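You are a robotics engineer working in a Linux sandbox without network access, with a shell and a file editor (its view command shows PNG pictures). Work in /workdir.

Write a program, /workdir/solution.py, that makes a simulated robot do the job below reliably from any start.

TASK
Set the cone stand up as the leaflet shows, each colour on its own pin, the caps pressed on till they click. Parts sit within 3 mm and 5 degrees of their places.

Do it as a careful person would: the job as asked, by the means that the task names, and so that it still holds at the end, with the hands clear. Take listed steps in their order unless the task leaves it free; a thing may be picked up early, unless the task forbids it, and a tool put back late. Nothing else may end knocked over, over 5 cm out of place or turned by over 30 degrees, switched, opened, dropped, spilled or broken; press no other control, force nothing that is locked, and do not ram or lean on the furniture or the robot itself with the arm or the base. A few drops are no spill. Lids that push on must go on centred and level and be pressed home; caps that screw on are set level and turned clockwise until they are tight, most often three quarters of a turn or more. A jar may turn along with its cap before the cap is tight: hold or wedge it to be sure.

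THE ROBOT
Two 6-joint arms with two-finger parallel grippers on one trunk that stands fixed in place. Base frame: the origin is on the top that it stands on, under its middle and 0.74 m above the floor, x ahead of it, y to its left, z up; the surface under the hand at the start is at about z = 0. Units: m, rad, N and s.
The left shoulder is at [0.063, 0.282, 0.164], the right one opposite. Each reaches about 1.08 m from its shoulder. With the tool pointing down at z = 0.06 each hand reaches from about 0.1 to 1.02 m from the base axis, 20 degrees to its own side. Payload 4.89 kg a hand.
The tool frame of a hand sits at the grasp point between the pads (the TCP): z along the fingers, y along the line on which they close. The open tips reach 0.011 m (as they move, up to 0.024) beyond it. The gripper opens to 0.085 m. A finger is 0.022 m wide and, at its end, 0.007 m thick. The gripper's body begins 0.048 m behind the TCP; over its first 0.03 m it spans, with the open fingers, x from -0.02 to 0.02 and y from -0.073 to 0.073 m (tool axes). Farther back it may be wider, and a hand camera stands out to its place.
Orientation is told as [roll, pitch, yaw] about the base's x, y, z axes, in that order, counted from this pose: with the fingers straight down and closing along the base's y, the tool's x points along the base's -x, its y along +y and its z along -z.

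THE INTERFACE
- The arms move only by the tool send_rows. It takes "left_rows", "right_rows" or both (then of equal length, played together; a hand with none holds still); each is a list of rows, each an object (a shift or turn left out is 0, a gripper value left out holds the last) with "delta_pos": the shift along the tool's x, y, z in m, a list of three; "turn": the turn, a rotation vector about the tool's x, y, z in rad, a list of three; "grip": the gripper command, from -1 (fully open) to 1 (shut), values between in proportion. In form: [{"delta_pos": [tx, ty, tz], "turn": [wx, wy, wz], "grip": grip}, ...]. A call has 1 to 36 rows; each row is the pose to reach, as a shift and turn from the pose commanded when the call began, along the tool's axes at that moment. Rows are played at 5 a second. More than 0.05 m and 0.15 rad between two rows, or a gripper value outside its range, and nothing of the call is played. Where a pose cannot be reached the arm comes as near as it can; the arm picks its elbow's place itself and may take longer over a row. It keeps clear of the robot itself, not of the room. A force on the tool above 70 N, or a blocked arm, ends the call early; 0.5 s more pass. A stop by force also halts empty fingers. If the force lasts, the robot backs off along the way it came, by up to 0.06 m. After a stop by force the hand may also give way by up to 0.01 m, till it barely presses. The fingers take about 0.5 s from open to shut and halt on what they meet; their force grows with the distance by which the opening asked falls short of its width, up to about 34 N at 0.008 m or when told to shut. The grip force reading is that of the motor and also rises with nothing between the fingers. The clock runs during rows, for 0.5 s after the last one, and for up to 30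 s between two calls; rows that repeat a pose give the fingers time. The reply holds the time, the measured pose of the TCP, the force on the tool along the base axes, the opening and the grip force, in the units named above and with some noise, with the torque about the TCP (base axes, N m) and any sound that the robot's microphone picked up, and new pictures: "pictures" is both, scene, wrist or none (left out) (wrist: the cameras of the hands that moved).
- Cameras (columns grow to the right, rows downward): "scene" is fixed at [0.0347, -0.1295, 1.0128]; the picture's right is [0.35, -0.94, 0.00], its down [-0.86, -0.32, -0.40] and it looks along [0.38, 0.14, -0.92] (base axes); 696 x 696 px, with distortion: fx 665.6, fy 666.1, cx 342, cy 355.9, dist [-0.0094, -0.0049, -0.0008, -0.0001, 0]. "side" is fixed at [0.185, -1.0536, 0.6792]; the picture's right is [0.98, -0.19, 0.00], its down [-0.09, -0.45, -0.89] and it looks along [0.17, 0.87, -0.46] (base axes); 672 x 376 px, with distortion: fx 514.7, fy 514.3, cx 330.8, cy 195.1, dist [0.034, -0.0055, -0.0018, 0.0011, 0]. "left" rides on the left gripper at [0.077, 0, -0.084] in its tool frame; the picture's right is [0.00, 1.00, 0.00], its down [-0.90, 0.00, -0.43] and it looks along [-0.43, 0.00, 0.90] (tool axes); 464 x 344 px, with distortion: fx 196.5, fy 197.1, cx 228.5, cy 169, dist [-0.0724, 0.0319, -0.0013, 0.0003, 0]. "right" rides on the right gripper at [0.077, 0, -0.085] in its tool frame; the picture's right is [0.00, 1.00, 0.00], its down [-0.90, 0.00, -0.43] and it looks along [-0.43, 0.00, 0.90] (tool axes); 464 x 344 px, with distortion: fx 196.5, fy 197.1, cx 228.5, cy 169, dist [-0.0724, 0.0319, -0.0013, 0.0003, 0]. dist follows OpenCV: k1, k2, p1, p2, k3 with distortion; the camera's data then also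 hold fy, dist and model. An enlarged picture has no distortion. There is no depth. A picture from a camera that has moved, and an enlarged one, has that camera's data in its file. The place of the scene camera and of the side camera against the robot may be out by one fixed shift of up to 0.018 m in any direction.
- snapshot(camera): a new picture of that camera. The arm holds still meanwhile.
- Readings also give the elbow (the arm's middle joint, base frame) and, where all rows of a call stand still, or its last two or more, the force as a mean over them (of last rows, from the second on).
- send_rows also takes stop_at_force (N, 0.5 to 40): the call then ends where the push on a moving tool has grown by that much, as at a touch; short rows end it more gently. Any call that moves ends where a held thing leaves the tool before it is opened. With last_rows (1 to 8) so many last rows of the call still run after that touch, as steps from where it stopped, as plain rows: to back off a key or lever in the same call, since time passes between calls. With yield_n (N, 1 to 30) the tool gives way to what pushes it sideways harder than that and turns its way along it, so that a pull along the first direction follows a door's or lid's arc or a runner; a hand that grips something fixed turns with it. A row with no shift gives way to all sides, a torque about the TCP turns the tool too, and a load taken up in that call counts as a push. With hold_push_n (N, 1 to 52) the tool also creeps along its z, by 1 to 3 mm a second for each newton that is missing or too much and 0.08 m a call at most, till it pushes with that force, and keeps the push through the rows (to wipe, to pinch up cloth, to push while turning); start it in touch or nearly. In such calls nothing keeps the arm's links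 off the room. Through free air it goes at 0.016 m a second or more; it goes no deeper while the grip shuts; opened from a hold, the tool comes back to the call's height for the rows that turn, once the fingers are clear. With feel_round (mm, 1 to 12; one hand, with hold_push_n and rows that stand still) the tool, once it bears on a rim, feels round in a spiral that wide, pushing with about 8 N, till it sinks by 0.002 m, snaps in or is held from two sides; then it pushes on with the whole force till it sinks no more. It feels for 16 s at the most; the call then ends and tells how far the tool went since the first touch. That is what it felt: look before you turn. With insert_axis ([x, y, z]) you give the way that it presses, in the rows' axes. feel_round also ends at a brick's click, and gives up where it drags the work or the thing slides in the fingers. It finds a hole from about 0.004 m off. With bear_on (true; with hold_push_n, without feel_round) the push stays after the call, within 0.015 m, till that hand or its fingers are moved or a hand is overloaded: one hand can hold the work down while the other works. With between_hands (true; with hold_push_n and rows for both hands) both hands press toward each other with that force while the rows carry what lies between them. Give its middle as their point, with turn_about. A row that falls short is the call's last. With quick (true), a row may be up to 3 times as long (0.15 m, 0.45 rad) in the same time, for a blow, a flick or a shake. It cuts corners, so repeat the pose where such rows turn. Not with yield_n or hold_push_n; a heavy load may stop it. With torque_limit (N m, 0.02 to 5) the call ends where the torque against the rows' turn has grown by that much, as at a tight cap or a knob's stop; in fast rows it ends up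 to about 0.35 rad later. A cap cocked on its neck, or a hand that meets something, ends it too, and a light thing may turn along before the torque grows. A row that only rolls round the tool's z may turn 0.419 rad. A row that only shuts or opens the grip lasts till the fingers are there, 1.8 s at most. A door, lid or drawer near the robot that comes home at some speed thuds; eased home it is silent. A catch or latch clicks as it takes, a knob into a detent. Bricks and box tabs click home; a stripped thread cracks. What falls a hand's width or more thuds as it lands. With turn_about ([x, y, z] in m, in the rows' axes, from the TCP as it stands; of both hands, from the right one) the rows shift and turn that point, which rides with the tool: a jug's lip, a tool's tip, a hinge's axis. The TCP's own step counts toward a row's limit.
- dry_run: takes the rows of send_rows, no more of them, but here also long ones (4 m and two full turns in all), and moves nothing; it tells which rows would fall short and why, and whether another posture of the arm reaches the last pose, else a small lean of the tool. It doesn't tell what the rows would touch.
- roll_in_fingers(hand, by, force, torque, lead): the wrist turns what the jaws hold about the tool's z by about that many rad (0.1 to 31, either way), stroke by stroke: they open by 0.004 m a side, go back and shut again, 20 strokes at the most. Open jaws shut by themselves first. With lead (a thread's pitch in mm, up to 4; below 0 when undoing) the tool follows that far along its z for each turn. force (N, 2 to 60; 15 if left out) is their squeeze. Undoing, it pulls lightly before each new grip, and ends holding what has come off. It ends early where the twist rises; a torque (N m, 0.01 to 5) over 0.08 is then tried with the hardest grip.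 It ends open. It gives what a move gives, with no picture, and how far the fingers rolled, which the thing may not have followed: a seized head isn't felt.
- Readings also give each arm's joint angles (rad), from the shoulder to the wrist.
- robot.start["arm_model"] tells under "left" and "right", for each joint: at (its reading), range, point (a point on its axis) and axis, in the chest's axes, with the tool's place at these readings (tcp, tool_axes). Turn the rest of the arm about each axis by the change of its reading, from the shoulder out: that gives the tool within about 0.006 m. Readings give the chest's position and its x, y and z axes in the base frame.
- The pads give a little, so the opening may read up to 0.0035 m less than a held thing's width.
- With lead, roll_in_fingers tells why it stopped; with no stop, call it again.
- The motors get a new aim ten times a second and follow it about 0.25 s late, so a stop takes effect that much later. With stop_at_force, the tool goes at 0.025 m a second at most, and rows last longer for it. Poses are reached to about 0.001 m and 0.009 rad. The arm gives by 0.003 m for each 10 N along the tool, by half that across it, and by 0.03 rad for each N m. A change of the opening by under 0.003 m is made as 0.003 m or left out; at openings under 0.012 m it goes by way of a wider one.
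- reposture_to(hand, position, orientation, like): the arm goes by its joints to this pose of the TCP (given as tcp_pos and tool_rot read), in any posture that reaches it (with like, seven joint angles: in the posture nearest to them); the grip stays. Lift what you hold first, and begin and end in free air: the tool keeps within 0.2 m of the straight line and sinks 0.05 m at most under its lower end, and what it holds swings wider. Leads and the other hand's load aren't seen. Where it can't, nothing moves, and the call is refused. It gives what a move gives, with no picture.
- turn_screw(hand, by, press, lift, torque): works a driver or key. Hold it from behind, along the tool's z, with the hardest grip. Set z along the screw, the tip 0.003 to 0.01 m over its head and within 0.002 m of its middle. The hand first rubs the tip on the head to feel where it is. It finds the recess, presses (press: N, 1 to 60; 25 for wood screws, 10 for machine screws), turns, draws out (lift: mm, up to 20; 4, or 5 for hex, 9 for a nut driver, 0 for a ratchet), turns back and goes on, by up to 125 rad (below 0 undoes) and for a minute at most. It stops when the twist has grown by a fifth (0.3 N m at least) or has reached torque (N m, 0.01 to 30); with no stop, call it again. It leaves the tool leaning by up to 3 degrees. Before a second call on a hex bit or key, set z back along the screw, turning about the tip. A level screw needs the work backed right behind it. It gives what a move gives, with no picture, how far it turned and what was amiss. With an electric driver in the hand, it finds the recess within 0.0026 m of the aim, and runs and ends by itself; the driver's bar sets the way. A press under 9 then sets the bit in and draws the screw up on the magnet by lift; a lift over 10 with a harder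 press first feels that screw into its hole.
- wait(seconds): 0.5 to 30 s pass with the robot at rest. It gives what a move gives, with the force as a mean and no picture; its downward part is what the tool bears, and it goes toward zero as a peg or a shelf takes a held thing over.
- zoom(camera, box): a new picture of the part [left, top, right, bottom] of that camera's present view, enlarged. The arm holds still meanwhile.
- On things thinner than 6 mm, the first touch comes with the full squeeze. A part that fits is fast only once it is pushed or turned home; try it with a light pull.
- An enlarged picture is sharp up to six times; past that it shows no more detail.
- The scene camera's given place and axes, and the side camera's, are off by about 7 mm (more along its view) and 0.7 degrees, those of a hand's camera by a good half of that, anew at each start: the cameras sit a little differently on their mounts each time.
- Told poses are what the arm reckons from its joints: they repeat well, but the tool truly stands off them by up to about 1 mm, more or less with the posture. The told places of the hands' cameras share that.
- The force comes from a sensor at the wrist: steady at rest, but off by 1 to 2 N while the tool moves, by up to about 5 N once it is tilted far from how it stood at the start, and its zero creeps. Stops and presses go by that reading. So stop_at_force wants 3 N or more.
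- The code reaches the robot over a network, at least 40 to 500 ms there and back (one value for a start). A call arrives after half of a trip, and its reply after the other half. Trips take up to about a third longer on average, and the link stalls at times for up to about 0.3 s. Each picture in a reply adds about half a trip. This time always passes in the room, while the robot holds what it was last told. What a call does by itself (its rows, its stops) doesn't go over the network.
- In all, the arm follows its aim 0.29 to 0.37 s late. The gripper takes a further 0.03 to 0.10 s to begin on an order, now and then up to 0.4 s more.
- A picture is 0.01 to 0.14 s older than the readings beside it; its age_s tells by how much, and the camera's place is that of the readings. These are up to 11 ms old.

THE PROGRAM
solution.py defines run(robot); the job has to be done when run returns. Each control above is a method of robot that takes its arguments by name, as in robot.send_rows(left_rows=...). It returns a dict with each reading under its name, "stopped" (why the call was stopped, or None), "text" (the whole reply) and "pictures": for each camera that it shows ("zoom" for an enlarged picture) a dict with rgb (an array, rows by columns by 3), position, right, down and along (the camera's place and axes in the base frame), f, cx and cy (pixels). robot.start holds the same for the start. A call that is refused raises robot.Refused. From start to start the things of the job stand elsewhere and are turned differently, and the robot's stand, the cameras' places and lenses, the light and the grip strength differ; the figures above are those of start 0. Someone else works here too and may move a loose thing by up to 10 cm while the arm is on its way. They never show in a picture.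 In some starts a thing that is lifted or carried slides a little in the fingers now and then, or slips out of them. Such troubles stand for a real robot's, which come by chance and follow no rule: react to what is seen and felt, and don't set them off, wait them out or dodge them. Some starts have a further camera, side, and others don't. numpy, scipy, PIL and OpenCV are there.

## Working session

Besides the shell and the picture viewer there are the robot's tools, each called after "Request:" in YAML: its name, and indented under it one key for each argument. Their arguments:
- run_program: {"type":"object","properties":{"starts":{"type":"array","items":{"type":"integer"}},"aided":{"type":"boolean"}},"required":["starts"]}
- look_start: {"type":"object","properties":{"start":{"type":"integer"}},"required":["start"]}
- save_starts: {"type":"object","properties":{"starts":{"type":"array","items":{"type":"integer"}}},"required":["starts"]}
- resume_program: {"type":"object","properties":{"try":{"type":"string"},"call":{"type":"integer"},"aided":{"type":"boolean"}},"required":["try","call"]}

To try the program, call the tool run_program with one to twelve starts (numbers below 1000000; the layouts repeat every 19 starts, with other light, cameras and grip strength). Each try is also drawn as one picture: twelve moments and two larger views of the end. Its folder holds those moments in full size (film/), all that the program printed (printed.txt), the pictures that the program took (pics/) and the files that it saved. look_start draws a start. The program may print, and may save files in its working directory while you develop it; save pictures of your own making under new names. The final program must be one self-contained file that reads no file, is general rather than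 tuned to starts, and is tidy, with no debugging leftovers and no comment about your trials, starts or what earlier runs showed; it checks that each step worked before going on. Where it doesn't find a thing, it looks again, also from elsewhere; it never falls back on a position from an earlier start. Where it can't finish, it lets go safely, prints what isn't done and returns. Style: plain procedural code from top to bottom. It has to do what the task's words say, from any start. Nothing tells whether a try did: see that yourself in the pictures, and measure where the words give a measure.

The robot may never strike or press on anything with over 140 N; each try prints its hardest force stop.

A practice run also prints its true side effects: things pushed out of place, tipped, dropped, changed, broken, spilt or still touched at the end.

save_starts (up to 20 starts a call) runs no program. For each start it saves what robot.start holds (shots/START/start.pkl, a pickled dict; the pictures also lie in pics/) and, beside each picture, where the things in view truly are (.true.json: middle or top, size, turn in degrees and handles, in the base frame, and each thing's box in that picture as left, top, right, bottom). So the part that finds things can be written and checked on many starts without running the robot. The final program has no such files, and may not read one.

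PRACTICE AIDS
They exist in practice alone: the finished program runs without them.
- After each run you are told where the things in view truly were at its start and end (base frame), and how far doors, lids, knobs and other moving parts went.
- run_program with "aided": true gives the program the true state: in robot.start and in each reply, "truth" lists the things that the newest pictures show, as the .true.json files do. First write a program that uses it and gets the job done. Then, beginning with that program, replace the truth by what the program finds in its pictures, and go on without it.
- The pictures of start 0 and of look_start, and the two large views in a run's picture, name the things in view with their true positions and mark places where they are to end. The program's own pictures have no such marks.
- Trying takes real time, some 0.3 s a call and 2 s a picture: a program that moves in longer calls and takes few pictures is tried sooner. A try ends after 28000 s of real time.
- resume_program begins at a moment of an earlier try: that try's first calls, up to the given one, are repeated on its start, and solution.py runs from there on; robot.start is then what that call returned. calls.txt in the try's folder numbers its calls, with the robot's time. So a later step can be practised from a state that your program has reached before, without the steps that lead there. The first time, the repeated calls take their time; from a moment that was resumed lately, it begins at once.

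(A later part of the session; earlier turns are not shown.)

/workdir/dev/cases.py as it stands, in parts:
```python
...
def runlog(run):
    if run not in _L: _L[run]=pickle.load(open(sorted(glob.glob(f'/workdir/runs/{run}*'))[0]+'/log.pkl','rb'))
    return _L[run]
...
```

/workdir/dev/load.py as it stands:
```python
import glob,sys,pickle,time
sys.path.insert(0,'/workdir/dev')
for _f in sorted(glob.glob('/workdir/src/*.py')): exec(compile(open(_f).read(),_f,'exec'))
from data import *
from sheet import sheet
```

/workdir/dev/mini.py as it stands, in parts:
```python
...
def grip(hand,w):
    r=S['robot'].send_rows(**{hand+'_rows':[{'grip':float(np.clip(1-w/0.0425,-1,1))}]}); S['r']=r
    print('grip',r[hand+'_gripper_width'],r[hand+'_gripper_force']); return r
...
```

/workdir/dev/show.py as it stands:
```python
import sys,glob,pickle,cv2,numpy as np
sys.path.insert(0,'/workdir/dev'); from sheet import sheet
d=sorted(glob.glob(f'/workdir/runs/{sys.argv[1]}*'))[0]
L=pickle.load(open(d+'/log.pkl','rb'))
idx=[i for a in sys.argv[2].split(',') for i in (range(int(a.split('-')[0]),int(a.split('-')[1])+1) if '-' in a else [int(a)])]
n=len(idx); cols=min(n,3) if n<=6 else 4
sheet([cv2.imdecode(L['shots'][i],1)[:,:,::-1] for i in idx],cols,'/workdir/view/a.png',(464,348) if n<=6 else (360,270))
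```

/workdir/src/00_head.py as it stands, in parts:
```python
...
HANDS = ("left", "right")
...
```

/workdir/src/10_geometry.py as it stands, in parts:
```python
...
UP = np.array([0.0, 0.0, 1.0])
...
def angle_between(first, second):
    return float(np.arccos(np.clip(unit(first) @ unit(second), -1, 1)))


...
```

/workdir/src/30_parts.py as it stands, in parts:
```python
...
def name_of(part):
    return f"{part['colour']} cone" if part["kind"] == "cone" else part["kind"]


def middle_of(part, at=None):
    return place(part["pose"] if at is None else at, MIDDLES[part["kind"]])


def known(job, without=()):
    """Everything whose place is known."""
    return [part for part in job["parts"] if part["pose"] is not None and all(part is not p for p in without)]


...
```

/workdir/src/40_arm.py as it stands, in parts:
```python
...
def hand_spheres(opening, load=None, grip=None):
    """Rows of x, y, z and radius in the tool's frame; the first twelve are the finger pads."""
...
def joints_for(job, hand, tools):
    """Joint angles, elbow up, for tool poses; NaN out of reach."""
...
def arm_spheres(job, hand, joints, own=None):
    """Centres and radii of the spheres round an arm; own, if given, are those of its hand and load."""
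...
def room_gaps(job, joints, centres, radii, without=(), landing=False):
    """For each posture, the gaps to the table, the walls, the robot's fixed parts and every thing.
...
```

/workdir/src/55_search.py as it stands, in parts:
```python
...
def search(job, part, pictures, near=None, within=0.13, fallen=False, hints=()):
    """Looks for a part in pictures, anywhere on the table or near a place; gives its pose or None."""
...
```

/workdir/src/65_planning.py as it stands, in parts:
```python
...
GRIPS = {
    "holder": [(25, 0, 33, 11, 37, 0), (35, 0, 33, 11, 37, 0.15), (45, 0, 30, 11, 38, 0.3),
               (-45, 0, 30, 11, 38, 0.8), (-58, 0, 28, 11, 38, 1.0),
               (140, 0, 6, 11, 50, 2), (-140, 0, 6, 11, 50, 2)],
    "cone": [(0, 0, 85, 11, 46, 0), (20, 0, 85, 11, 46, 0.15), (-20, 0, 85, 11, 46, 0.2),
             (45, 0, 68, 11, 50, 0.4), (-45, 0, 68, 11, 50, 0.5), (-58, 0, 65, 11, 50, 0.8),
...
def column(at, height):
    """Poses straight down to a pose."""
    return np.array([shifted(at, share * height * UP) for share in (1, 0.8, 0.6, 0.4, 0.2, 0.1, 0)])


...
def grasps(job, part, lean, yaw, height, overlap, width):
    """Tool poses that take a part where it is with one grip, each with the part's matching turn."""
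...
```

Request:
run_program:
  starts: [38,39,40,41,42,43,44,45]

```text
start 38: the program ran to its end; ended at 953 s after 586 calls; force stops 0; side effects: none; picture: runs/012_start38/film.png
truly, at the start (base frame, m): stand base middle [0.353, 0.01, 0.073], turned -90.0 degrees; cone holder middle [0.092, 0.195, 0.021], turned -113.0 degrees; red thread cone middle [0.517, -0.029, 0.057], turned -141.0 degrees; cone holder middle [0.316, 0.291, 0.021], turned -27.0 degrees; teal thread cone middle [0.111, -0.031, 0.057], turned -62.0 degrees; cone holder middle [0.438, 0.181, 0.021], turned -85.0 degrees; yellow thread cone middle [0.266, -0.274, 0.057], turned 65.0 degrees; square mast middle [0.214, -0.033, 0.006], turned 68.0 degrees; thread guide middle [0.419, 0.393, 0.022], turned 66.0 degrees; cone cap middle [0.493, 0.046, 0.007], turned -91.0 degrees; cone cap middle [0.487, -0.18, 0.007], turned 73.0 degrees; cone cap middle [0.42, -0.164, 0.007], turned -101.0 degrees; leaflet middle [0.585, 0.31, 0.133], turned -90.0 degrees; press spindle middle [0.348, -0.5, 0.069], turned -90.0 degrees
truly, at the end (base frame, m): stand base middle [0.353, 0.01, 0.073], turned -90.0 degrees; cone holder middle [0.335, -0.073, 0.039], turned -153.0 degrees; red thread cone middle [0.335, 0.092, 0.079], turned -87.0 degrees; cone holder middle [0.336, 0.091, 0.039], turned -10.0 degrees; teal thread cone middle [0.335, 0.009, 0.079], turned -144.0 degrees; cone holder middle [0.335, 0.009, 0.039], turned -163.0 degrees; yellow thread cone middle [0.335, -0.074, 0.079], turned 73.0 degrees; square mast middle [0.397, 0.009, 0.143], turned 180.0 degrees; thread guide middle [0.397, 0.009, 0.265], turned -91.0 degrees; cone cap middle [0.335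, 0.092, 0.142], turned -176.0 degrees; cone cap middle [0.335, 0.01, 0.142], turned -13.0 degrees; cone cap middle [0.335, -0.072, 0.142], turned 67.0 degrees; leaflet middle [0.585, 0.31, 0.133], turned -90.0 degrees; press spindle middle [0.348, -0.5, 0.069], turned -90.0 degrees
the left arm was held up; trying again
the left arm was held up; trying again
the left arm was held up; trying again
The cone stand is set up.

start 39: the program ran to its end; ended at 304 s after 222 calls; force stops 0; side effects: none; picture: runs/012_start39/film.png
truly, at the start (base frame, m): stand base middle [0.363, 0.001, 0.073], turned -91.0 degrees; cone holder middle [0.385, 0.209, 0.021], turned -57.0 degrees; red thread cone middle [0.552, -0.125, 0.057], turned 151.0 degrees; cone holder middle [0.181, 0.211, 0.021], turned -105.0 degrees; teal thread cone middle [0.104, 0.022, 0.057], turned -175.0 degrees; cone holder middle [0.48, 0.002, 0.021], turned -166.0 degrees; yellow thread cone middle [0.238, -0.227, 0.057], turned -135.0 degrees; square mast middle [0.231, -0.014, 0.006], turned 69.0 degrees; thread guide middle [0.377, 0.395, 0.022], turned -107.0 degrees; cone cap middle [0.028, -0.236, 0.007], turned 105.0 degrees; cone cap middle [0.127, 0.13, 0.007], turned -166.0 degrees; cone cap middle [0.344, -0.409, 0.007], turned -19.0 degrees; leaflet middle [0.585, 0.31, 0.133], turned -90.0 degrees; press spindle middle [0.348, -0.5, 0.069], turned -90.0 degrees
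truly, at the end (base frame, m): stand base middle [0.363, 0.001, 0.073], turned -91.0 degrees; cone holder middle [0.347, 0.083, 0.039], turned -100.0 degrees; red thread cone middle [0.552, -0.125, 0.057], turned 151.0 degrees; cone holder middle [0.345, 0.001, 0.039], turned 148.0 degrees; teal thread cone middle [0.104, 0.022, 0.057], turned -175.0 degrees; cone holder middle [0.493, -0.018, 0.02], turned -163.0 degrees; yellow thread cone middle [0.238, -0.227, 0.057], turned -135.0 degrees; square mast middle [0.231, -0.014, 0.006], turned 69.0 degrees; thread guide middle [0.377, 0.395, 0.022], turned -107.0 degrees; cone cap middle [0.028, -0.236, 0.007], turned 105.0 degrees; cone cap middle [0.127, 0.13, 0.007], turned -166.0 degrees; cone cap middle [0.344, -0.409, 0.007], turned -19.0 degrees; leaflet middle [0.585, 0.31, 0.133], turned -90.0 degrees; press spindle middle [0.348, -0.5, 0.069], turned -90.0 degrees
the holder is not where it was; trying again
the holder slipped out of the left hand; trying again
no hand can get at the holder; trying again
no hand can get at the holder; trying again
no hand can get at the holder; trying again
no hand can get at the holder; trying again
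no hand can get at the holder; trying again
no hand can get at the holder; trying again
no hand can get at the holder; trying again
no hand can get at the holder; trying again
no hand can get at the holder; trying again
no hand can get at the holder; trying again
no hand can get at the holder; trying again
Stopping: the holder could not be fitted
Not done: holder, red cone, teal cone, yellow cone, cap, cap, cap, mast, guide

start 40: the program ran to its end; ended at 1335 s after 738 calls; force stops 0; side effects: none; picture: runs/012_start40/film.png
truly, at the start (base frame, m): stand base middle [0.362, 0.012, 0.073], turned -81.0 degrees; cone holder middle [0.291, 0.341, 0.021], turned -123.0 degrees; red thread cone middle [0.4, -0.195, 0.057], turned -157.0 degrees; cone holder middle [0.383, 0.312, 0.021], turned -5.0 degrees; teal thread cone middle [0.605, -0.218, 0.057], turned 8.0 degrees; cone holder middle [0.173, 0.09, 0.021], turned 163.0 degrees; yellow thread cone middle [0.526, -0.071, 0.057], turned -43.0 degrees; square mast middle [0.248, 0.045, 0.006], turned 56.0 degrees; thread guide middle [0.471, 0.256, 0.022], turned -95.0 degrees; cone cap middle [0.207, -0.239, 0.007], turned 65.0 degrees; cone cap middle [0.303, -0.378, 0.007], turned -26.0 degrees; cone cap middle [0.465, -0.29, 0.007], turned 91.0 degrees; leaflet middle [0.615, 0.267, 0.133], turned -88.0 degrees; press spindle middle [0.398, -0.5, 0.069], turned -90.0 degrees
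truly, at the end (base frame, m): stand base middle [0.362, 0.012, 0.073], turned -81.0 degrees; cone holder middle [0.344, 0.01, 0.039], turned -107.0 degrees; red thread cone middle [0.33, 0.091, 0.079], turned -158.0 degrees; cone holder middle [0.357, -0.072, 0.039], turned 139.0 degrees; teal thread cone middle [0.344, 0.01, 0.079], turned 11.0 degrees; cone holder middle [0.331, 0.09, 0.039], turned 105.0 degrees; yellow thread cone middle [0.356, -0.071, 0.079], turned -89.0 degrees; square mast middle [0.405, 0.019, 0.143], turned -81.0 degrees; thread guide middle [0.406, 0.019, 0.265], turned -80.0 degrees; cone cap middle [0.331, 0.09, 0.142], turned 113.0 degrees; cone cap middle [0.357, -0.072, 0.142], turned -4.0 degrees; cone cap middle [0.344, 0.009, 0.142], turned 25.0 degrees; leaflet middle [0.615, 0.267, 0.133], turned -88.0 degrees; press spindle middle [0.398, -0.5, 0.069], turned -90.0 degrees
the holder is not where it was; trying again
the teal cone is not where it was; trying again
the cap is not where it was; trying again
the cap is not where it was; trying again
The cone stand is set up.

start 41: the program ran to its end; ended at 1398 s after 944 calls; force stops 0; side effects: none; picture: runs/012_start41/film.png
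truly, at the start (base frame, m): stand base middle [0.403, -0.04, 0.073], turned -90.0 degrees; cone holder middle [0.181, -0.019, 0.021], turned 161.0 degrees; red thread cone middle [0.551, -0.141, 0.057], turned 13.0 degrees; cone holder middle [0.335, 0.189, 0.021], turned 64.0 degrees; teal thread cone middle [0.164, 0.11, 0.057], turned -157.0 degrees; cone holder middle [0.585, -0.039, 0.021], turned -155.0 degrees; yellow thread cone middle [0.329, -0.375, 0.057], turned 51.0 degrees; square mast middle [0.249, 0.055, 0.006], turned 60.0 degrees; thread guide middle [0.301, 0.306, 0.022], turned 26.0 degrees; cone cap middle [0.421, -0.358, 0.007], turned 105.0 degrees; cone cap middle [0.117, -0.216, 0.007], turned 79.0 degrees; cone cap middle [0.301, -0.199, 0.007], turned 22.0 degrees; leaflet middle [0.598, 0.237, 0.133], turned -87.0 degrees; press spindle middle [0.398, -0.55, 0.069], turned -90.0 degrees; punch die middle [0.288, -0.505, 0.015], turned -90.0 degrees; press frame middle [0.408, -0.71, 0.073], turned -90.0 degrees
truly, at the end (base frame, m): stand base middle [0.403, -0.04, 0.073], turned -90.0 degrees; cone holder middle [0.385, -0.04, 0.039], turned 162.0 degrees; red thread cone middle [0.384, 0.042, 0.079], turned -42.0 degrees; cone holder middle [0.385, 0.042, 0.039], turned 150.0 degrees; teal thread cone middle [0.384, -0.041, 0.079], turned -153.0 degrees; cone holder middle [0.385, -0.122, 0.039], turned -109.0 degrees; yellow thread cone middle [0.385, -0.121, 0.079], turned -67.0 degrees; square mast middle [0.447, -0.198, 0.02], turned 90.0 degrees; thread guide middle [0.275, 0.223, 0.022], turned -150.0 degrees; cone cap middle [0.385, -0.122, 0.142], turned -93.0 degrees; cone cap middle [0.385, 0.042, 0.142], turned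 -63.0 degrees; cone cap middle [0.385, -0.04, 0.142], turned -103.0 degrees; leaflet middle [0.598, 0.237, 0.133], turned -87.0 degrees; press spindle middle [0.398, -0.55, 0.069], turned -90.0 degrees
the right arm was held up; trying again
the left arm was held up; trying again
the right arm was held up; trying again
the mast was not where it had been; trying again
the mast was not where it had been; trying again
the mast was not where it had been; trying again
the mast was not where it had been; trying again
the mast was not where it had been; trying again
the mast was not where it had been; trying again
the mast was not where it had been; trying again
the mast was not where it had been; trying again
the mast was not where it had been; trying again
the mast was not where it had been; trying again
the mast was not where it had been; trying again
the mast was not where it had been; trying again
Stopping: the guide could not be fitted
Not done: guide

start 42: the program ran to its end; ended at 971 s after 621 calls; force stops 0; side effects: none; picture: runs/012_start42/film.png
truly, at the start (base frame, m): stand base middle [0.353, 0.06, 0.073], turned -90.0 degrees; cone holder middle [0.168, 0.313, 0.021], turned -170.0 degrees; red thread cone middle [0.13, -0.241, 0.057], turned -11.0 degrees; cone holder middle [0.108, -0.034, 0.021], turned -92.0 degrees; teal thread cone middle [0.328, -0.318, 0.057], turned -172.0 degrees; cone holder middle [0.554, 0.046, 0.021], turned 63.0 degrees; yellow thread cone middle [0.406, -0.178, 0.057], turned 143.0 degrees; square mast middle [0.198, 0.138, 0.006], turned 50.0 degrees; thread guide middle [0.342, 0.25, 0.022], turned 19.0 degrees; cone cap middle [0.219, -0.094, 0.007], turned -133.0 degrees; cone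 cap middle [0.323, -0.171, 0.007], turned 46.0 degrees; cone cap middle [0.482, 0.003, 0.007], turned -22.0 degrees; leaflet middle [0.585, 0.36, 0.133], turned -90.0 degrees; press spindle middle [0.348, -0.45, 0.069], turned -90.0 degrees; punch die middle [0.238, -0.405, 0.015], turned -90.0 degrees; cup die middle [0.238, -0.48, 0.01], turned -90.0 degrees
truly, at the end (base frame, m): stand base middle [0.353, 0.06, 0.073], turned -90.0 degrees; cone holder middle [0.335, 0.142, 0.039], turned -3.0 degrees; red thread cone middle [0.335, 0.141, 0.079], turned 23.0 degrees; cone holder middle [0.335, 0.06, 0.039], turned 99.0 degrees; teal thread cone middle [0.335, 0.059, 0.079], turned -110.0 degrees; cone holder middle [0.335, -0.023, 0.039], turned 88.0 degrees; yellow thread cone middle [0.336, -0.022, 0.079], turned 147.0 degrees; square mast middle [0.397, 0.06, 0.143], turned -180.0 degrees; thread guide middle [0.397, 0.06, 0.265], turned -91.0 degrees; cone cap middle [0.335, -0.022, 0.142], turned 169.0 degrees; cone cap middle [0.335, 0.142, 0.142], turned 137.0 degrees; cone cap middle [0.335, 0.06, 0.142], turned -100.0 degrees; leaflet middle [0.585, 0.36, 0.133], turned -90.0 degrees; press spindle middle [0.348, -0.45, 0.069], turned -90.0 degrees
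the yellow cone is not where it was; trying again
the left arm was held up; trying again
the right arm was held up; trying again
the left arm was held up; trying again
The cone stand is set up.

start 43: the program ran to its end; ended at 916 s after 669 calls; force stops 0; side effects: none; picture: runs/012_start43/film.png
truly, at the start (base frame, m): stand base middle [0.454, -0.078, 0.073], turned 9.0 degrees; cone holder middle [0.34, 0.12, 0.021], turned 173.0 degrees; red thread cone middle [0.472, -0.385, 0.057], turned -18.0 degrees; cone holder middle [0.377, 0.233, 0.021], turned -12.0 degrees; teal thread cone middle [0.14, -0.205, 0.057], turned 134.0 degrees; cone holder middle [0.248, 0.225, 0.021], turned 66.0 degrees; yellow thread cone middle [0.281, -0.265, 0.057], turned -115.0 degrees; square mast middle [0.223, 0.032, 0.006], turned 39.0 degrees; thread guide middle [0.473, 0.138, 0.022], turned -85.0 degrees; cone cap middle [0.377, -0.238, 0.007], turned -81.0 degrees; cone cap middle [0.448, -0.232, 0.007], turned -109.0 degrees; cone cap middle [0.567, -0.232, 0.007], turned -60.0 degrees; press spindle middle [0.398, -0.55, 0.069], turned -90.0 degrees; leaflet middle [0.614, 0.31, 0.133], turned -91.0 degrees; punch die middle [0.288, -0.505, 0.015], turned -90.0 degrees; cup die middle [0.288, -0.58, 0.01], turned -90.0 degrees
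truly, at the end (base frame, m): stand base middle [0.454, -0.078, 0.073], turned 9.0 degrees; cone holder middle [0.538, -0.083, 0.039], turned 162.0 degrees; red thread cone middle [0.377, -0.107, 0.079], turned -125.0 degrees; cone holder middle [0.457, -0.095, 0.039], turned 26.0 degrees; teal thread cone middle [0.457, -0.095, 0.079], turned 168.0 degrees; cone holder middle [0.376, -0.108, 0.039], turned 44.0 degrees; yellow thread cone middle [0.537, -0.083, 0.079], turned -63.0 degrees; square mast middle [0.448, -0.035, 0.143], turned 99.0 degrees; thread guide middle [0.448, -0.035, 0.265], turned 9.0 degrees; cone cap middle [0.538, -0.083, 0.142], turned -150.0 degrees; cone cap middle [0.457, -0.096, 0.142], turned -89.0 degrees; cone cap middle [0.376, -0.108, 0.142], turned -101.0 degrees; press spindle middle [0.398, -0.55, 0.069], turned -90.0 degrees; leaflet middle [0.614, 0.31, 0.133], turned -91.0 degrees
the left arm was held up; trying again
the left arm was held up; trying again
the left arm was held up; trying again
The cone stand is set up.

start 44: the program ran to its end; ended at 955 s after 724 calls; force stops 0; side effects: none; picture: runs/012_start44/film.png
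truly, at the start (base frame, m): stand base middle [0.317, 0.009, 0.073], turned -177.0 degrees; cone holder middle [0.057, 0.128, 0.021], turned 4.0 degrees; red thread cone middle [0.265, -0.257, 0.057], turned 161.0 degrees; cone holder middle [0.222, 0.355, 0.021], turned -136.0 degrees; teal thread cone middle [0.462, -0.135, 0.057], turned -76.0 degrees; cone holder middle [0.215, 0.145, 0.021], turned -130.0 degrees; yellow thread cone middle [0.072, -0.095, 0.057], turned -169.0 degrees; square mast middle [0.143, 0.138, 0.006], turned 54.0 degrees; thread guide middle [0.349, 0.256, 0.022], turned -100.0 degrees; cone cap middle [0.169, -0.151, 0.007], turned -17.0 degrees; cone cap middle [0.109, -0.291, 0.007], turned 3.0 degrees; cone cap middle [0.171, -0.276, 0.007], turned 19.0 degrees; leaflet middle [0.518, 0.396, 0.133], turned -93.0 degrees
truly, at the end (base frame, m): stand base middle [0.317, 0.009, 0.073], turned -177.0 degrees; cone holder middle [0.398, 0.032, 0.039], turned -49.0 degrees; red thread cone middle [0.397, 0.032, 0.079], turned 64.0 degrees; cone holder middle [0.235, 0.023, 0.039], turned 60.0 degrees; teal thread cone middle [0.316, 0.029, 0.079], turned -9.0 degrees; cone holder middle [0.317, 0.027, 0.039], turned -23.0 degrees; yellow thread cone middle [0.235, 0.024, 0.079], turned 113.0 degrees; square mast middle [0.32, -0.034, 0.143], turned -177.0 degrees; thread guide middle [0.32, -0.034, 0.265], turned 4.0 degrees; cone cap middle [0.398, 0.032, 0.142], turned 15.0 degrees; cone cap middle [0.235, 0.023, 0.142], turned -58.0 degrees; cone cap middle [0.317, 0.027, 0.142], turned 21.0 degrees; leaflet middle [0.518, 0.396, 0.133], turned -93.0 degrees; press spindle middle [0.298, -0.45, 0.069], turned -90.0 degrees
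something has been moved; trying again
the left arm was held up; trying again
the left arm was held up; trying again
the left arm was held up; trying again
The cone stand is set up.

start 45: the program ran to its end; ended at 1532 s after 959 calls; force stops 0; side effects: none; picture: runs/012_start45/film.png
truly, at the start (base frame, m): stand base middle [0.4, -0.046, 0.073], turned -104.0 degrees; cone holder middle [0.237, 0.25, 0.021], turned 102.0 degrees; red thread cone middle [0.452, -0.33, 0.057], turned -8.0 degrees; cone holder middle [0.39, 0.259, 0.021], turned 152.0 degrees; teal thread cone middle [0.119, -0.221, 0.057], turned 96.0 degrees; cone holder middle [0.141, -0.016, 0.021], turned -80.0 degrees; yellow thread cone middle [0.489, -0.238, 0.057], turned 168.0 degrees; square mast middle [0.246, -0.029, 0.006], turned 61.0 degrees; thread guide middle [0.478, 0.215, 0.022], turned -90.0 degrees; cone cap middle [0.45, -0.419, 0.007], turned 20.0 degrees; cone cap middle [0.609, -0.101, 0.007], turned 180.0 degrees; cone cap middle [0.267, -0.259, 0.007], turned 69.0 degrees; leaflet middle [0.613, 0.319, 0.133], turned -89.0 degrees; punch die middle [0.288, -0.505, 0.015], turned -90.0 degrees; press spindle middle [0.398, -0.55, 0.069], turned -90.0 degrees
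truly, at the end (base frame, m): stand base middle [0.4, -0.046, 0.073], turned -104.0 degrees; cone holder middle [0.383, -0.042, 0.039], turned 149.0 degrees; red thread cone middle [0.403, 0.038, 0.079], turned 166.0 degrees; cone holder middle [0.403, 0.038, 0.039], turned -145.0 degrees; teal thread cone middle [0.383, -0.042, 0.079], turned 3.0 degrees; cone holder middle [0.362, -0.121, 0.039], turned 179.0 degrees; yellow thread cone middle [0.363, -0.119, 0.079], turned 123.0 degrees; square mast middle [0.409, -0.193, 0.022], turned -104.0 degrees; thread guide middle [0.575, -0.125, 0.022], turned 60.0 degrees; cone cap middle [0.363, -0.121, 0.142], turned 112.0 degrees; cone cap middle [0.403, 0.038, 0.142], turned 170.0 degrees; cone cap middle [0.383, -0.041, 0.142], turned 26.0 degrees; press spindle middle [0.398, -0.55, 0.069], turned -90.0 degrees
the left arm was held up; trying again
the left arm was held up; trying again
the right arm was held up; trying again
the mast was not where it had been; trying again
the mast was not where it had been; trying again
the mast was not where it had been; trying again
the mast was not where it had been; trying again
the mast was not where it had been; trying again
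the mast was not where it had been; trying again
the mast was not where it had been; trying again
the mast was not where it had been; trying again
the mast was not where it had been; trying again
the mast was not where it had been; trying again
the mast was not where it had been; trying again
the mast was not where it had been; trying again
Stopping: the guide could not be fitted
Not done: guide
```

```bash
cd /workdir; grep -B4 -A1 "held up" runs/012_start38/dev.log | cut -c1-220 | head -24; echo; sed -n '/FILL mast/,$p' runs/012_start41/dev.log | cut -c1-190 | head -42;  echo; sed -n '/FILL mast/,$p' runs/012_start45/dev.log | cut -c1-190 | head -30
```

```text
[373|615]   m#68 cap* 0.93/1 [0.3 0.3 0.2] [-4 -4  0] 
[379|626]   down 8.0 stop=False F=[0.7, -0.2, -0.4] B[-81.3 -18.2 140.9]
[380|626]   reply None snap [-3.6, 4.1, 22.8] [0.336, 0.0905, 0.1599] 0.0316
[380|631]   down 14.7 stop=False F=[-3.6, 4.1, 22.8] B[-81.9 -18.  134.7]
[382|634] SETBACK in glide the left arm was held up
[382|634] FILL cap orange [  0. -18.] real 266s
--
[418|684]   m#76 cap* 0.92/1 [-0.1 -0.1 -0.2] [0 0 0] 
[424|695]   down 8.0 stop=False F=[-0.5, -0.9, -0.3] B[  0.2 -17.9 140.8]
[425|695]   reply None snap [-7.7, 5.9, 25.5] [0.3354, 0.0089, 0.1595] 0.0313
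[425|699]   down 14.6 stop=False F=[-7.7, 5.9, 25.5] B[  0.4 -18.2 135.7]
[427|703] SETBACK in glide the left arm was held up
[427|703] FILL cap orange [ 82. -18.] real 293s
--
[473|766]   m#84 cap* 0.89/1 [-0.1  0.  -0.1] [ 0 -1  0] 
[479|777]   down 8.0 stop=False F=[1.4, -0.1, 0.8] B[ 81.5 -18.6 141. ]
[480|777]   reply None snap [1.0, 4.2, 21.4] [0.3348, -0.0726, 0.1592] 0.0316
[480|782]   down 14.8 stop=False F=[1.0, 4.2, 21.4] B[ 82.  -18.2 135. ]
[482|786] SETBACK in glide the left arm was held up
[482|786] FILL mast pale [ 0. 44.] real 323s

[479|739] FILL mast pale [ 0. 44.] real 320s
[479|739]   plans [248.9  55.7   6. ] ['0.87 right 45 True']
[487|752]   m#88 mast 1.00/1 [-0.4  1.5 -0.1] [ 0  0 -2] 
[490|758]   m#89 mast 0.92/1 [-0.1  0.1 -0.1] [ 0  0 -1] 
[495|765]   m#90 mast* 0.53/5 [-0.3 -0.9  0.4] [ 7 -2 -7] 
[496|765]   m#91 mast* 1.00/1 [ 1.3 -2.  18.9] [10  0 -9] 
[499|769] DRY right hand would fall short: row 26, 27, 28, 29, 30 (row 26: joint 6 at its end (1 is at the shoulder); short by 0.004 m and 0.663 rad; another posture of the arm reaches the l
[500|769] DRY right hand would fall short: row 26, 27, 28, 29, 30 (row 26: joint 6 at its end (1 is at the shoulder); short by 0.002 m and 0.681 rad; another posture of the arm reaches the l
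[501|769] DRY right hand would fall short: row 27, 28, 29, 30 (row 27: joint 6 at its end (1 is at the shoulder); short by 0.004 m and 0.681 rad; another posture of the arm reaches the last 
[502|769] DRY right hand would fall short: row 26, 27, 28, 29, 30 (row 26: joint 6 at its end (1 is at the shoulder); short by 0.001 m and 0.681 rad; another posture of the arm reaches the l
[502|769]   no route right [446.9  -6.4 323.4]
[509|784]   m#92 mast* 0.96/1 [ 2.4  0.5 -1.9] [-3 16  4] 
[510|784]   m#93 base 1.00/1 [-1.   0.3 -0.1] [ 0  0 -5] 
[521|795]   m#94 base 0.87/1 [ 0.4  0.  -0.1] [-1  1  2] 
[522|795]   m#97 mast* 0.90/1 [ 0.6 -0.  -1. ] [ 1  5 -1] 
[528|802]   m#98 mast* 0.94/1 [-0.1 -0.1 -0.5] [0 0 0] 
[534|812]   down 8.0 stop=False F=[-1.2, 1.8, 1.6] B[ 0.3 43.3 52.2]
[535|814]   down 28.2 stop=True F=[-1.0, 1.4, 3.5] B[ 0.5 43.6 47.2]
[537|815]   reply None thud [-1.5, 2.0, 1.9] [0.4471, 0.0297, 0.2333] 0.0241
[538|816]   m#99 mast 0.38/13 [-1.  -0.2 -0.1] [-2 13 -3] B[ 0.2 43.  17.9]
[538|816]   LOSE mast [446.8 -38.5 142.8]
[539|816]   m#100 base 0.91/1 [-0.2  0.1 -0.1] [ 0  0 -2] 
[546|828]   search #101 mast [ 442.5 -196.     6. ] up -0.00
[555|844]   search #103 mast [ 442.3 -190.4   17.3] up 0.13
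[555|844]   plans [ 442.3 -190.4   17.3] ['1.47 right 52 True']
[561|858]   m#106 mast 0.97/1 [ 0.2 -0.6  0. ] [0 0 0] B[29.2 27.3 33.8]
[564|863]   m#107 mast 0.97/1 [-0.1  2.5 -0.1] [ 0  0 -2] B[26.7 27.2 33.7]
[569|871]   m#108 mast* 0.91/1 [ 0.5  2.3 -0.5] [-6  3  7] 
[574|880]   m#109 mast* 0.96/1 [-0.3 -0.8  0.3] [ 0 -1 -1] 
[575|880]   m#110 base 1.00/1 [-0.  -0.2 -0.1] [ 0  0 -2] 
[586|892]   m#111 base 0.83/1 [0.2 0.4 0.7] [0 0 3] 
[587|892]   m#114 mast* 0.96/1 [ 0.5  0.4 -0.6] [-2  5  2] 
[593|898]   m#115 mast* 0.92/1 [ 1. -0. -1.] [0 8 0] 
[599|908]   down 8.0 stop=False F=[-1.1, 1.2, 25.6] B[-0.1 44.4 52.3]
[600|911]   down 28.3 stop=False F=[-1.7, 1.2, 25.5] B[-0.6 44.4 23.5]
[601|916]   down 14.5 stop=False F=[-1.2, 1.3, 25.7] B[-0.9 44.2  8.8]
[602|916]   reply None thud [-0.8, 2.1, 2.5] [0.4462, -0.0198, 0.1872] 0.0241
[603|919] SETBACK in glide the right arm was held up
[603|919] FILL guide pale [0. 0.] real 397s
[603|919]   plans [301.5 306.6  16. ] ['0.95 left 0 True']
[611|932]   m#116 guide 1.00/1 [-0.   0.6 -0.3] [0 0 1] 
[615|938]   m#117 guide 1.00/1 [-0.1 -0.1 -0.2] [0 0 0] 

[541|884] FILL mast pale [ 0. 44.] real 390s
[541|884]   plans [244.7 -29.8   5.9] ['0.64 left 45 True']
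[549|900]   m#101 mast 0.85/1 [ 0.3  0.5 -0.1] [ 0  0 -1] 
[552|905]   m#102 mast 0.81/1 [ 0.5 -0.1 -0.2] [ 0  0 -3] 
[557|913]   m#103 mast* 0.52/5 [0.1 0.3 0. ] [-4  1  3] 
[558|913]   m#104 mast* 1.00/1 [ 1.5  1.5 22. ] [ 2 20  6] 
[564|927]   m#105 mast* 0.80/1 [ 1.4 -0.5 -1.1] [ 4 12 -4] 
[565|927]   m#106 base 1.00/1 [ 0.4 -0.7 -0.5] [-1  0 -4] 
[576|939]   m#107 base 0.94/1 [0.2 0.2 0.2] [0 1 0] 
[577|939]   m#110 mast* 0.72/5 [-0.4 -0.   0.2] [ 1 -3 -1] 
[578|939]   m#111 mast* 0.83/3 [ 15.4  -0.1 -17.9] [  7 155   4] 
[584|947]   m#112 mast* 0.81/1 [-0.1 -0.2  0.1] [ 1 -2 -2] 
[590|957]   down 8.0 stop=False F=[-0.1, 0.8, 3.3] B[ 0.6 44.5 52.1]
[591|960]   down 28.1 stop=True F=[-0.2, 0.8, 4.8] B[ 0.8 44.4 41.8]
[594|962]   m#113 mast 0.62/13 [ 0.6 -0.3 -0.1] [ -4 -13  11] B[ 0.2 44.7 17.9]
[595|962]   m#114 base 0.96/1 [ 0.2  0.5 -0.2] [ 0  0 -2] 
[595|962] FILL guide pale [0. 0.] real 422s
[595|962]   plans [477.4 214.6  15.6] ['0.98 right 0 True']
[599|968]   reply None thud [-0.8, 1.2, -0.1] [0.4029, 0.0591, 0.5668] 0.0235
[604|981]   m#115 guide 1.00/1 [-0.9  1.  -0.1] [0 0 2] 
[608|987]   m#116 guide 1.00/1 [ 0.  -0.  -0.1] [ 0  0 -1] 
[613|995]   m#117 guide* 0.95/1 [ 0.1 -0.9 -0.6] [-1  7  2] 
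[619|1007]   m#118 guide* 0.93/1 [-0.2  1.4  0.6] [  1 -10   2] 
[629|1018]   m#119 mast 0.11/13 [-2.7  2.7  0.5] [-6 -6  3] B[-1.3 41.4 18.5]
[640|1037]   search #121 base [399.4 -46.7  29.3] up 1.00
[640|1037] SETBACK in insert the mast was not where it had been
[641|1037]   m#123 guide* 0.91/1 [ 0.4 -1.1  0.4] [-1 -9 -3] 
[647|1050]   m#124 guide* 0.95/1 [-0.4  0.9 -0.3] [1 2 2] 
[657|1061]   m#125 mast 0.08/13 [ 2.  -2.9 -0.5] [  8   7 -12] B[ 2.9 47.3 17.6]
[668|1080]   search #127 base [399.7 -46.6  29.4] up 1.00
```

```bash
cd /workdir && python3 dev/show.py 012_start41 89-92,97-99,106-109,114-115 && cp view/a.png view/b.png && python3 dev/show.py 012_start45 103-105,110-113
```

```text
(no output)
```

View /workdir/view/b.png

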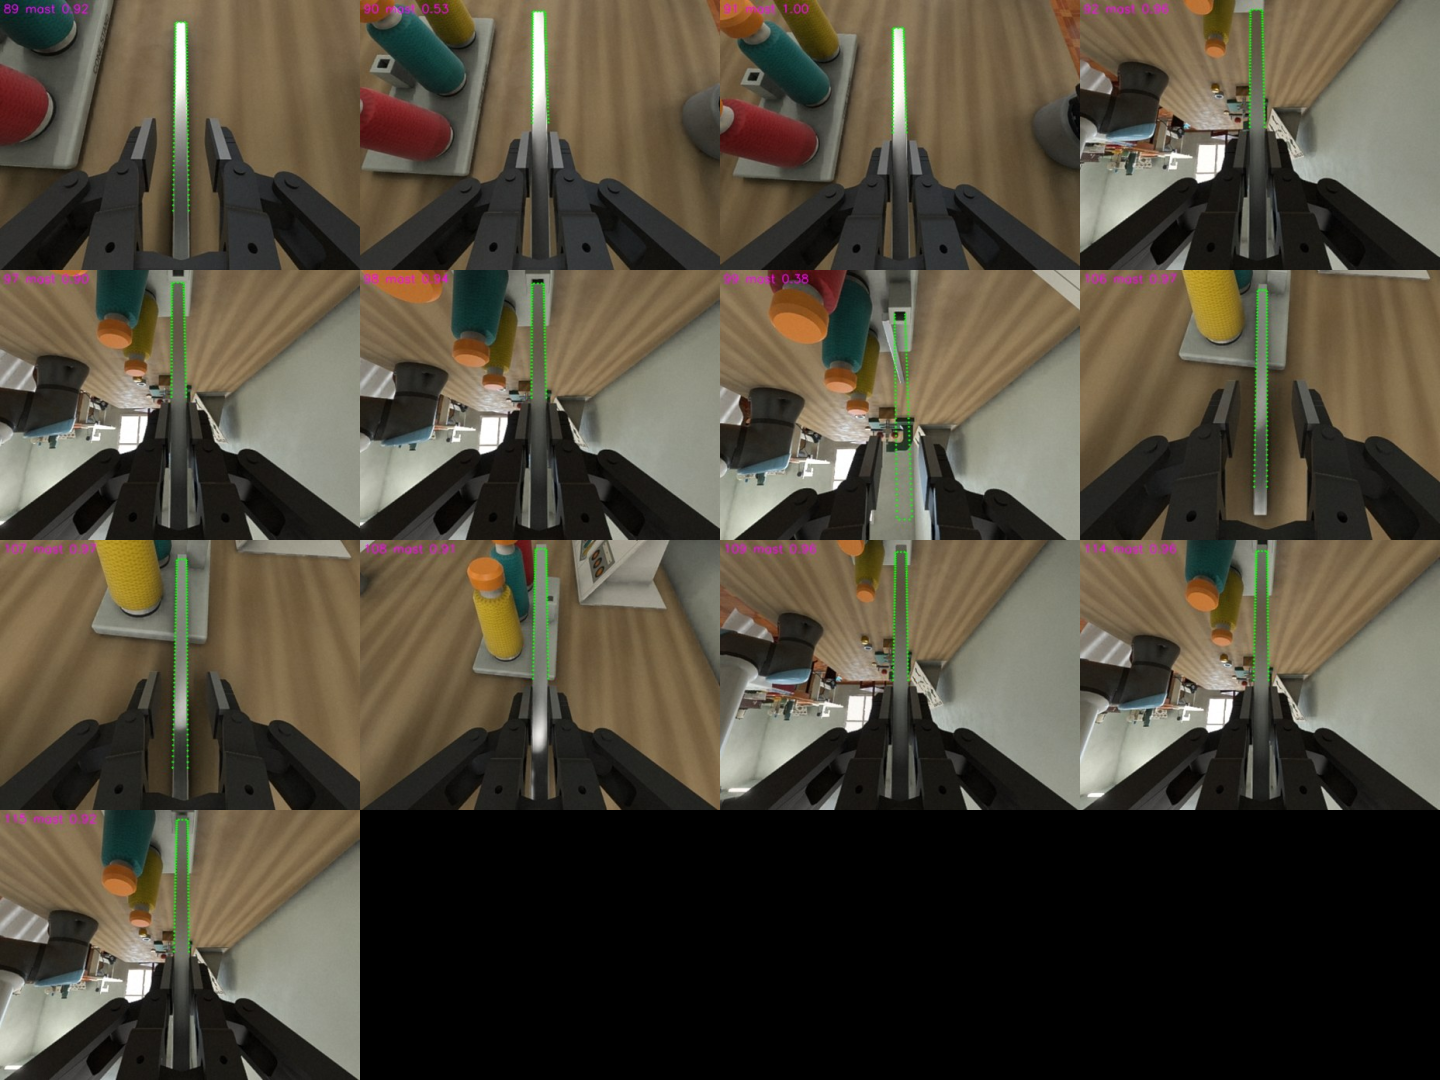

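```bash
cd /workdir && grep -v "no hand\|plans.*\[\]" runs/012_start39/dev.log | tail -22 | cut -c1-170; for s in 40 42 44; do echo == $s; grep -B3 -A3 "not where\|been moved" runs/012_start$s/dev.log | grep -v "SETBACK\|FILL" | cut -c1-130; done
```

```text
[178|249]   m#26 base 0.94/1 [ 0.1  0.  -0.2] [0 0 0] 
[178|249] FILL holder black [ 82. -18.] real 155s
[178|249]   plans [479.4   1.9  20.2] ['0.77 left 25 True']
[180|251] DRY left hand would fall short: row 22, 23, 24, 25, 26, 27, 28, 29, 30 (row 22: joint 6 at its end (1 is at the shoulder); short by 0.003 m and 2.618 rad; anoth
[181|251] DRY left hand would fall short: row 22, 23, 24, 25, 26, 27, 28, 29, 30 (row 22: joint 6 at its end (1 is at the shoulder); short by 0.005 m and 2.531 rad; anoth
[182|251] DRY left hand would fall short: row 21, 22, 23, 24, 25, 26, 27, 28, 29, 30 (row 21: joint 6 at its end (1 is at the shoulder); short by 0.005 m and 2.618 rad; a
[183|251] DRY left hand would fall short: row 23, 24, 25, 26, 27, 28, 29, 30 (row 23: joint 6 at its end (1 is at the shoulder); short by 0.005 m and 2.618 rad; another p
[183|251]   no route left [484.3   2.6 143.2]
[184|251] DRY left hand would fall short: row 28 (row 28: joint 6 at its end (1 is at the shoulder); short by 0.008 m and 3.211 rad; another posture of the arm reaches th
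[185|251] DRY left hand would fall short: row 29 (row 29: joint 6 at its end (1 is at the shoulder); short by 0.008 m and 3.211 rad; another posture of the arm reaches th
[186|251] DRY left hand would fall short: row 30 (row 30: joint 6 at its end (1 is at the shoulder); short by 0.012 m and 3.194 rad; another posture of the arm reaches th
[187|251] DRY left hand would fall short: row 30 (row 30: joint 6 at its end (1 is at the shoulder); short by 0.011 m and 3.194 rad; another posture of the arm reaches th
[187|251]   no route left [412.1 286.  432.9]
[194|262]   m#27 holder 0.84/1 [0.3 0.3 0.2] [0 0 0] 
[197|266]   m#28 holder 0.84/1 [-0.  -0.3  0.3] [0 0 0] 
[201|272]   reply stopped in row 4 (left hand): the held thing left the tool; the commanded pose is now the  None [-1.0, -0.3, 0.8] [0.4845, 0.0029, 0.1433] 0.0
[201|273]   LOSE holder [479.6   1.9 120.3]
[201|273] SETBACK in play the holder slipped out of the left hand
[209|281]   search #29 holder [492.1 -18.5  19.8] up -0.26
[218|294]   search #31 holder [492.7 -18.4  19.8] up -0.26
[218|294] SETBACK in fill the holder could not be fitted
[222|304] END real 180s
== 40
[61|127]   plans [178.3  93.3  20.8] ['0.94 right 45 True']
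[69|139]   m#0 holder 0.28/7 [-0.2 -4.  -0. ] [0 0 0] 
[70|142]   LOSE holder [178.3  93.3  20.8]
[84|170]   search #1 holder [174.5  90.   20.3] up 1.00
[95|197]   search #3 holder [174.4  90.9  20.3] up 1.00
[95|197]   plans [174.4  90.9  20.3] ['1.30 left 45 True']
--
[298|562]   m#46 cone 0.83/1 [-0.8  2.5 -0.3] [ 0 -1  0] 
[301|568]   m#47 cone 0.04/7 [-0.1 -1.   0. ] [0 0 0] 
[302|571]   LOSE teal cone [ 606.3 -216.7   50.4]
[312|593]   search #48 teal cone [ 547.6 -180.    51. ] up 1.00
[319|611]   search #50 teal cone [ 547.6 -179.7   51.2] up 1.00
[319|611]   plans [ 547.6 -179.7   51.2] ['0.42 left 0 True']
--
[458|856]   plans [ 469.9 -293.1    6.7] ['0.87 left 0 True']
[468|877]   m#83 cap 0.21/7 [-1.3  5.5 -0.1] [0 0 0] 
[469|880]   LOSE cap [ 469.9 -293.1    6.7]
[478|897] DRY right hand would fall short: row 29 (row 29: joint 6 at its end (1 is at the shoulder); short by 0.001 m and 0.995 r
[479|897] DRY right hand would fall short: row 28, 29, 30 (row 28: joint 6 at its end (1 is at the shoulder); short by 0.001 m and
[480|897] DRY right hand would fall short: row 26, 27, 28, 29, 30 (row 26: joint 6 at its end (1 is at the shoulder); short by 0.0
--
[549|1023]   plans [ 306.6 -383.     6.8] ['1.46 right 20 True']
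[558|1039]   m#99 cap 0.22/7 [-4.6  1.6  0. ] [0 0 0] 
[559|1042]   LOSE cap [ 306.6 -383.     6.8]
[567|1054]   search #100 cap [ 303.6 -376.5    0.6] up 0.99
[574|1070]   search #102 cap [ 302.8 -376.     7.4] up 1.00
[574|1070]   plans [ 302.8 -376.     7.4] ['1.48 right 20 True']
== 42
[305|499]   m#51 cone 0.85/1 [-1.1  1.4 -0.3] [-1  0  0] 
[308|505]   m#52 cone 0.09/7 [-4.   6.3 -0. ] [0 0 0] 
[309|508]   LOSE yellow cone [ 406.8 -179.1   51.1]
[318|520]   search #53 yellow cone [ 463.3 -156.4   51.1] up 1.00
[325|532]   search #55 yellow cone [ 462.3 -155.7   51.7] up 1.00
[325|532]   plans [ 462.3 -155.7   51.7] ['0.44 left 0 True']
== 44
[333|365] DRY left hand would fall short: row 30 (row 30: joint 6 at its end (1 is at the shoulder); short by 0.009 m and 3.229 ra
[333|365]   no route left [356.8 187.9 432.9]
[339|381]   LOSE red cone [ 266.9 -257.7   51.1]
[348|395]   search #32 red cone [ 231.6 -307.9   50.9] up 1.00
[359|417]   search #34 red cone [ 231.3 -307.    51.2] up 1.00
[359|417]   plans [ 231.3 -307.    51.2] ['1.24 right 0 True']
```

```bash
cd /workdir && cat > dev/d1.py <<'EOF'
exec(open('/workdir/dev/cases.py').read())
np.set_printoptions(precision=3,suppress=True,linewidth=170)
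job=runlog(sys.argv[1])['job']
part=[p for p in job['parts'] if p['kind']==sys.argv[2] and not p['seat']][0]
print(middle_of(part), part['pose'][:3,2], job['walls'])
names=['range','table','walls','post','self','clutter']+[name_of(p) for p in known(job,[part])]
for hand in HANDS:
  for *grip,pen in GRIPS[part['kind']]:
    for at,sym in grasps(job,part,*grip):
        run=column(at,0.1); j=joints_for(job,hand,run); c,r=arm_spheres(job,hand,j,hand_spheres(grip[-1]/1000+0.02))
        g=room_gaps(job,j,c,r,[part],True).min(axis=0)
        print(hand,grip[0],f'{np.degrees(angle_between(at[:3,2],-UP)):.0f}',{names[i]:round(g[i],3) for i in np.flatnonzero(g<0.004)})
        break
EOF
python3 dev/d1.py 012_start39 holder; python3 -c "
import pickle; s=pickle.load(open('/workdir/shots/0/start.pkl','rb')); print(s['arm_model']['left']['range'])"
```

```text
[ 0.493 -0.018  0.02 ] [ 0.236 -0.937 -0.258] [0.697 0.584]
left 45 60 {'table': np.float64(-0.017), 'red cone': np.float64(-0.034)}
left -45 60 {'red cone': np.float64(-0.034)}
left -58 47 {'red cone': np.float64(-0.028)}
left 140 35 {'base': np.float64(-0.007)}
left -140 35 {'base': np.float64(-0.007)}
right 45 60 {'table': np.float64(-0.017), 'clutter': np.float64(0.003), 'red cone': np.float64(-0.034)}
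right -45 60 {'clutter': np.float64(0.003), 'red cone': np.float64(-0.034)}
right -58 47 {'clutter': np.float64(0.003), 'red cone': np.float64(-0.028)}
right 140 35 {'base': np.float64(-0.007)}
right -140 35 {'base': np.float64(-0.007)}
[[-2.96706, 2.96706], [-1.65806, 1.95477], [0.0, 0.0], [0.03491, 2.86234], [-1.15192, 4.76475], [-2.96706, 2.96706], [-3.05433, 3.05433]]
```

```bash
cd /workdir && cat > dev/stats.py <<'EOF'
import sys,glob,re,collections,numpy as np
st=collections.defaultdict(list); first=collections.Counter()
for d in sorted(glob.glob(f'/workdir/runs/{sys.argv[1]}*')):
    for l in open(d+'/dev.log'):
        m=re.search(r'm#(\d+) (\S+) (\d\.\d\d)/(\d+)',l)
        if m: st[m[2]+(' seated' if ' B[' in l else '')].append((float(m[3]),d.split('start')[1]+'#'+m[1]))
for k,v in sorted(st.items()):
    a=np.array([x[0] for x in v]); v.sort()
    print(f'{k:14s} n={len(a):3d} p10/50={np.percentile(a,10):.2f}/{np.median(a):.2f}',' '.join(f'{s:.2f}@{w}' for s,w in v[:7]))
EOF
python3 dev/stats.py 012; grep -h "down 8.0" runs/012*/dev.log | grep -c "stop=False"; grep "down 8.0" runs/012*/dev.log | grep "stop=True" | cut -c1-140;  grep -h -A1 "snap" runs/012*/dev.log | grep -v "^--" | cut -c1-100 | grep down | head -24
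```

```text
base           n=139 p10/50=0.88/0.94 0.71@38#90 0.71@44#98 0.81@43#113 0.83@41#111 0.84@38#60 0.84@42#97 0.86@43#50
cap            n= 44 p10/50=0.89/0.94 0.21@40#83 0.22@40#99 0.86@43#62 0.86@43#78 0.88@41#62 0.90@38#62 0.90@40#90
cap seated     n=  5 p10/50=0.91/0.94 0.90@41#86 0.93@40#97 0.94@40#113 0.97@40#81 0.97@44#91
cap*           n= 84 p10/50=0.89/0.93 0.86@38#72 0.86@38#75 0.87@43#84 0.88@38#83 0.88@45#88 0.89@38#84 0.89@42#91
cone           n= 46 p10/50=0.79/0.85 0.04@40#47 0.09@42#52 0.78@40#36 0.78@41#42 0.79@38#31 0.79@40#53 0.80@38#51
cone seated    n= 21 p10/50=0.85/0.88 0.83@38#59 0.85@43#49 0.85@44#45 0.86@38#39 0.87@40#61 0.87@41#50 0.87@42#39
cone*          n= 85 p10/50=0.79/0.86 0.77@43#47 0.78@43#33 0.79@42#33 0.79@42#38 0.79@43#36 0.79@43#37 0.79@43#42
guide          n= 14 p10/50=1.00/1.00 1.00@38#97 1.00@38#98 1.00@40#127 1.00@40#128 1.00@41#116 1.00@41#117 1.00@42#104
guide seated   n=  5 p10/50=0.98/1.00 0.98@38#105 0.99@42#112 1.00@40#135 1.00@43#128 1.00@44#111
guide*         n= 70 p10/50=0.89/0.94 0.79@44#106 0.86@41#179 0.88@41#161 0.88@42#107 0.89@41#130 0.89@41#136 0.89@42#111
holder         n= 51 p10/50=0.80/0.88 0.00@39#11 0.28@40#0 0.76@45#38 0.79@43#11 0.80@40#27 0.80@43#20 0.81@43#1
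holder seated  n= 23 p10/50=0.78/0.84 0.76@41#30 0.77@43#28 0.78@40#14 0.78@44#30 0.80@38#29 0.80@44#19 0.81@40#34
holder*        n= 98 p10/50=0.79/0.83 0.55@42#3 0.56@44#24 0.57@44#13 0.64@41#3 0.76@41#9 0.77@38#7 0.78@41#8
mast           n= 16 p10/50=0.86/1.00 0.81@45#102 0.85@45#101 0.87@38#86 0.92@41#89 0.94@40#115 0.94@43#86 0.96@43#109
mast seated    n= 38 p10/50=0.07/0.14 0.06@45#137 0.06@45#155 0.06@45#161 0.07@45#143 0.07@45#167 0.07@45#173 0.08@45#125
mast*          n= 45 p10/50=0.75/0.93 0.52@45#103 0.53@41#90 0.70@43#94 0.72@43#87 0.72@45#110 0.80@43#110 0.80@45#105
79
runs/012_start43/dev.log:[509|712]   down 8.0 stop=True F=[-2.1, 0.6, 1.4] B[ 0.8 43.7 61.4]
runs/012_start43/dev.log:[523|725]   down 8.0 stop=True F=[-2.6, 0.7, 1.2] B[ 1.  43.5 61.8]
[380|631]   down 14.7 stop=False F=[-3.6, 4.1, 22.8] B[-81.9 -18.  134.7]
[425|699]   down 14.6 stop=False F=[-7.7, 5.9, 25.5] B[  0.4 -18.2 135.7]
[480|782]   down 14.8 stop=False F=[1.0, 4.2, 21.4] B[ 82.  -18.2 135. ]
[454|853]   down 14.7 stop=False F=[-1.5, -3.1, 13.4] B[-82.2 -18.3 131.4]
[545|1019]   down 14.3 stop=False F=[0.3, 1.4, 19.5] B[  0.3 -17.7 133.5]
[615|1141]   down 14.1 stop=False F=[-1.1, 0.9, 12.0] B[ 81.3 -17.6 131.1]
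[385|603]   down 14.1 stop=False F=[0.8, -1.1, 19.4] B[-82.  -17.5 134.1]
[432|675]   down 14.3 stop=False F=[-2.3, 1.8, 17.1] B[  0.5 -17.6 133.8]
[475|736]   down 14.6 stop=False F=[-5.9, 3.6, 16.8] B[ 82.5 -18.6 132.8]
[410|668]   down 13.6 stop=False F=[-10.0, 3.8, 25.7] B[-82.2 -18.1 135.3]
[456|740]   down 14.3 stop=False F=[-2.5, -0.8, 24.3] B[ -0.7 -18.  135.2]
[502|810]   down 14.3 stop=False F=[-3.7, 4.2, 20.7] B[ 82.3 -18.1 135.2]
[375|546]   down 14.1 stop=False F=[-3.8, 4.7, 21.4] B[-82.  -17.8 135.1]
[418|597]   down 14.3 stop=False F=[-3.6, 3.4, 19.7] B[  0.5 -18.1 135.1]
[460|653]   down 14.1 stop=False F=[-3.7, 2.6, 18.7] B[ 82.3 -18.1 135.2]
[534|688]   down 14.3 stop=False F=[-5.1, 3.7, 22.0] B[-82.2 -17.9 134.6]
[575|745]   down 14.5 stop=False F=[-3.8, 3.3, 20.0] B[  0.3 -17.6 134.3]
[618|803]   down 14.8 stop=False F=[-5.5, 4.1, 21.1] B[ 81.8 -18.  132.9]
[456|759]   down 14.5 stop=False F=[-4.4, 0.1, 19.3] B[-81.3 -17.5 134.4]
[496|817]   down 14.5 stop=False F=[-4.7, 4.3, 23.9] B[  0.4 -17.7 135.3]
[539|881]   down 15.0 stop=False F=[-5.8, -0.1, 25.6] B[ 81.2 -18.  134.5]
```

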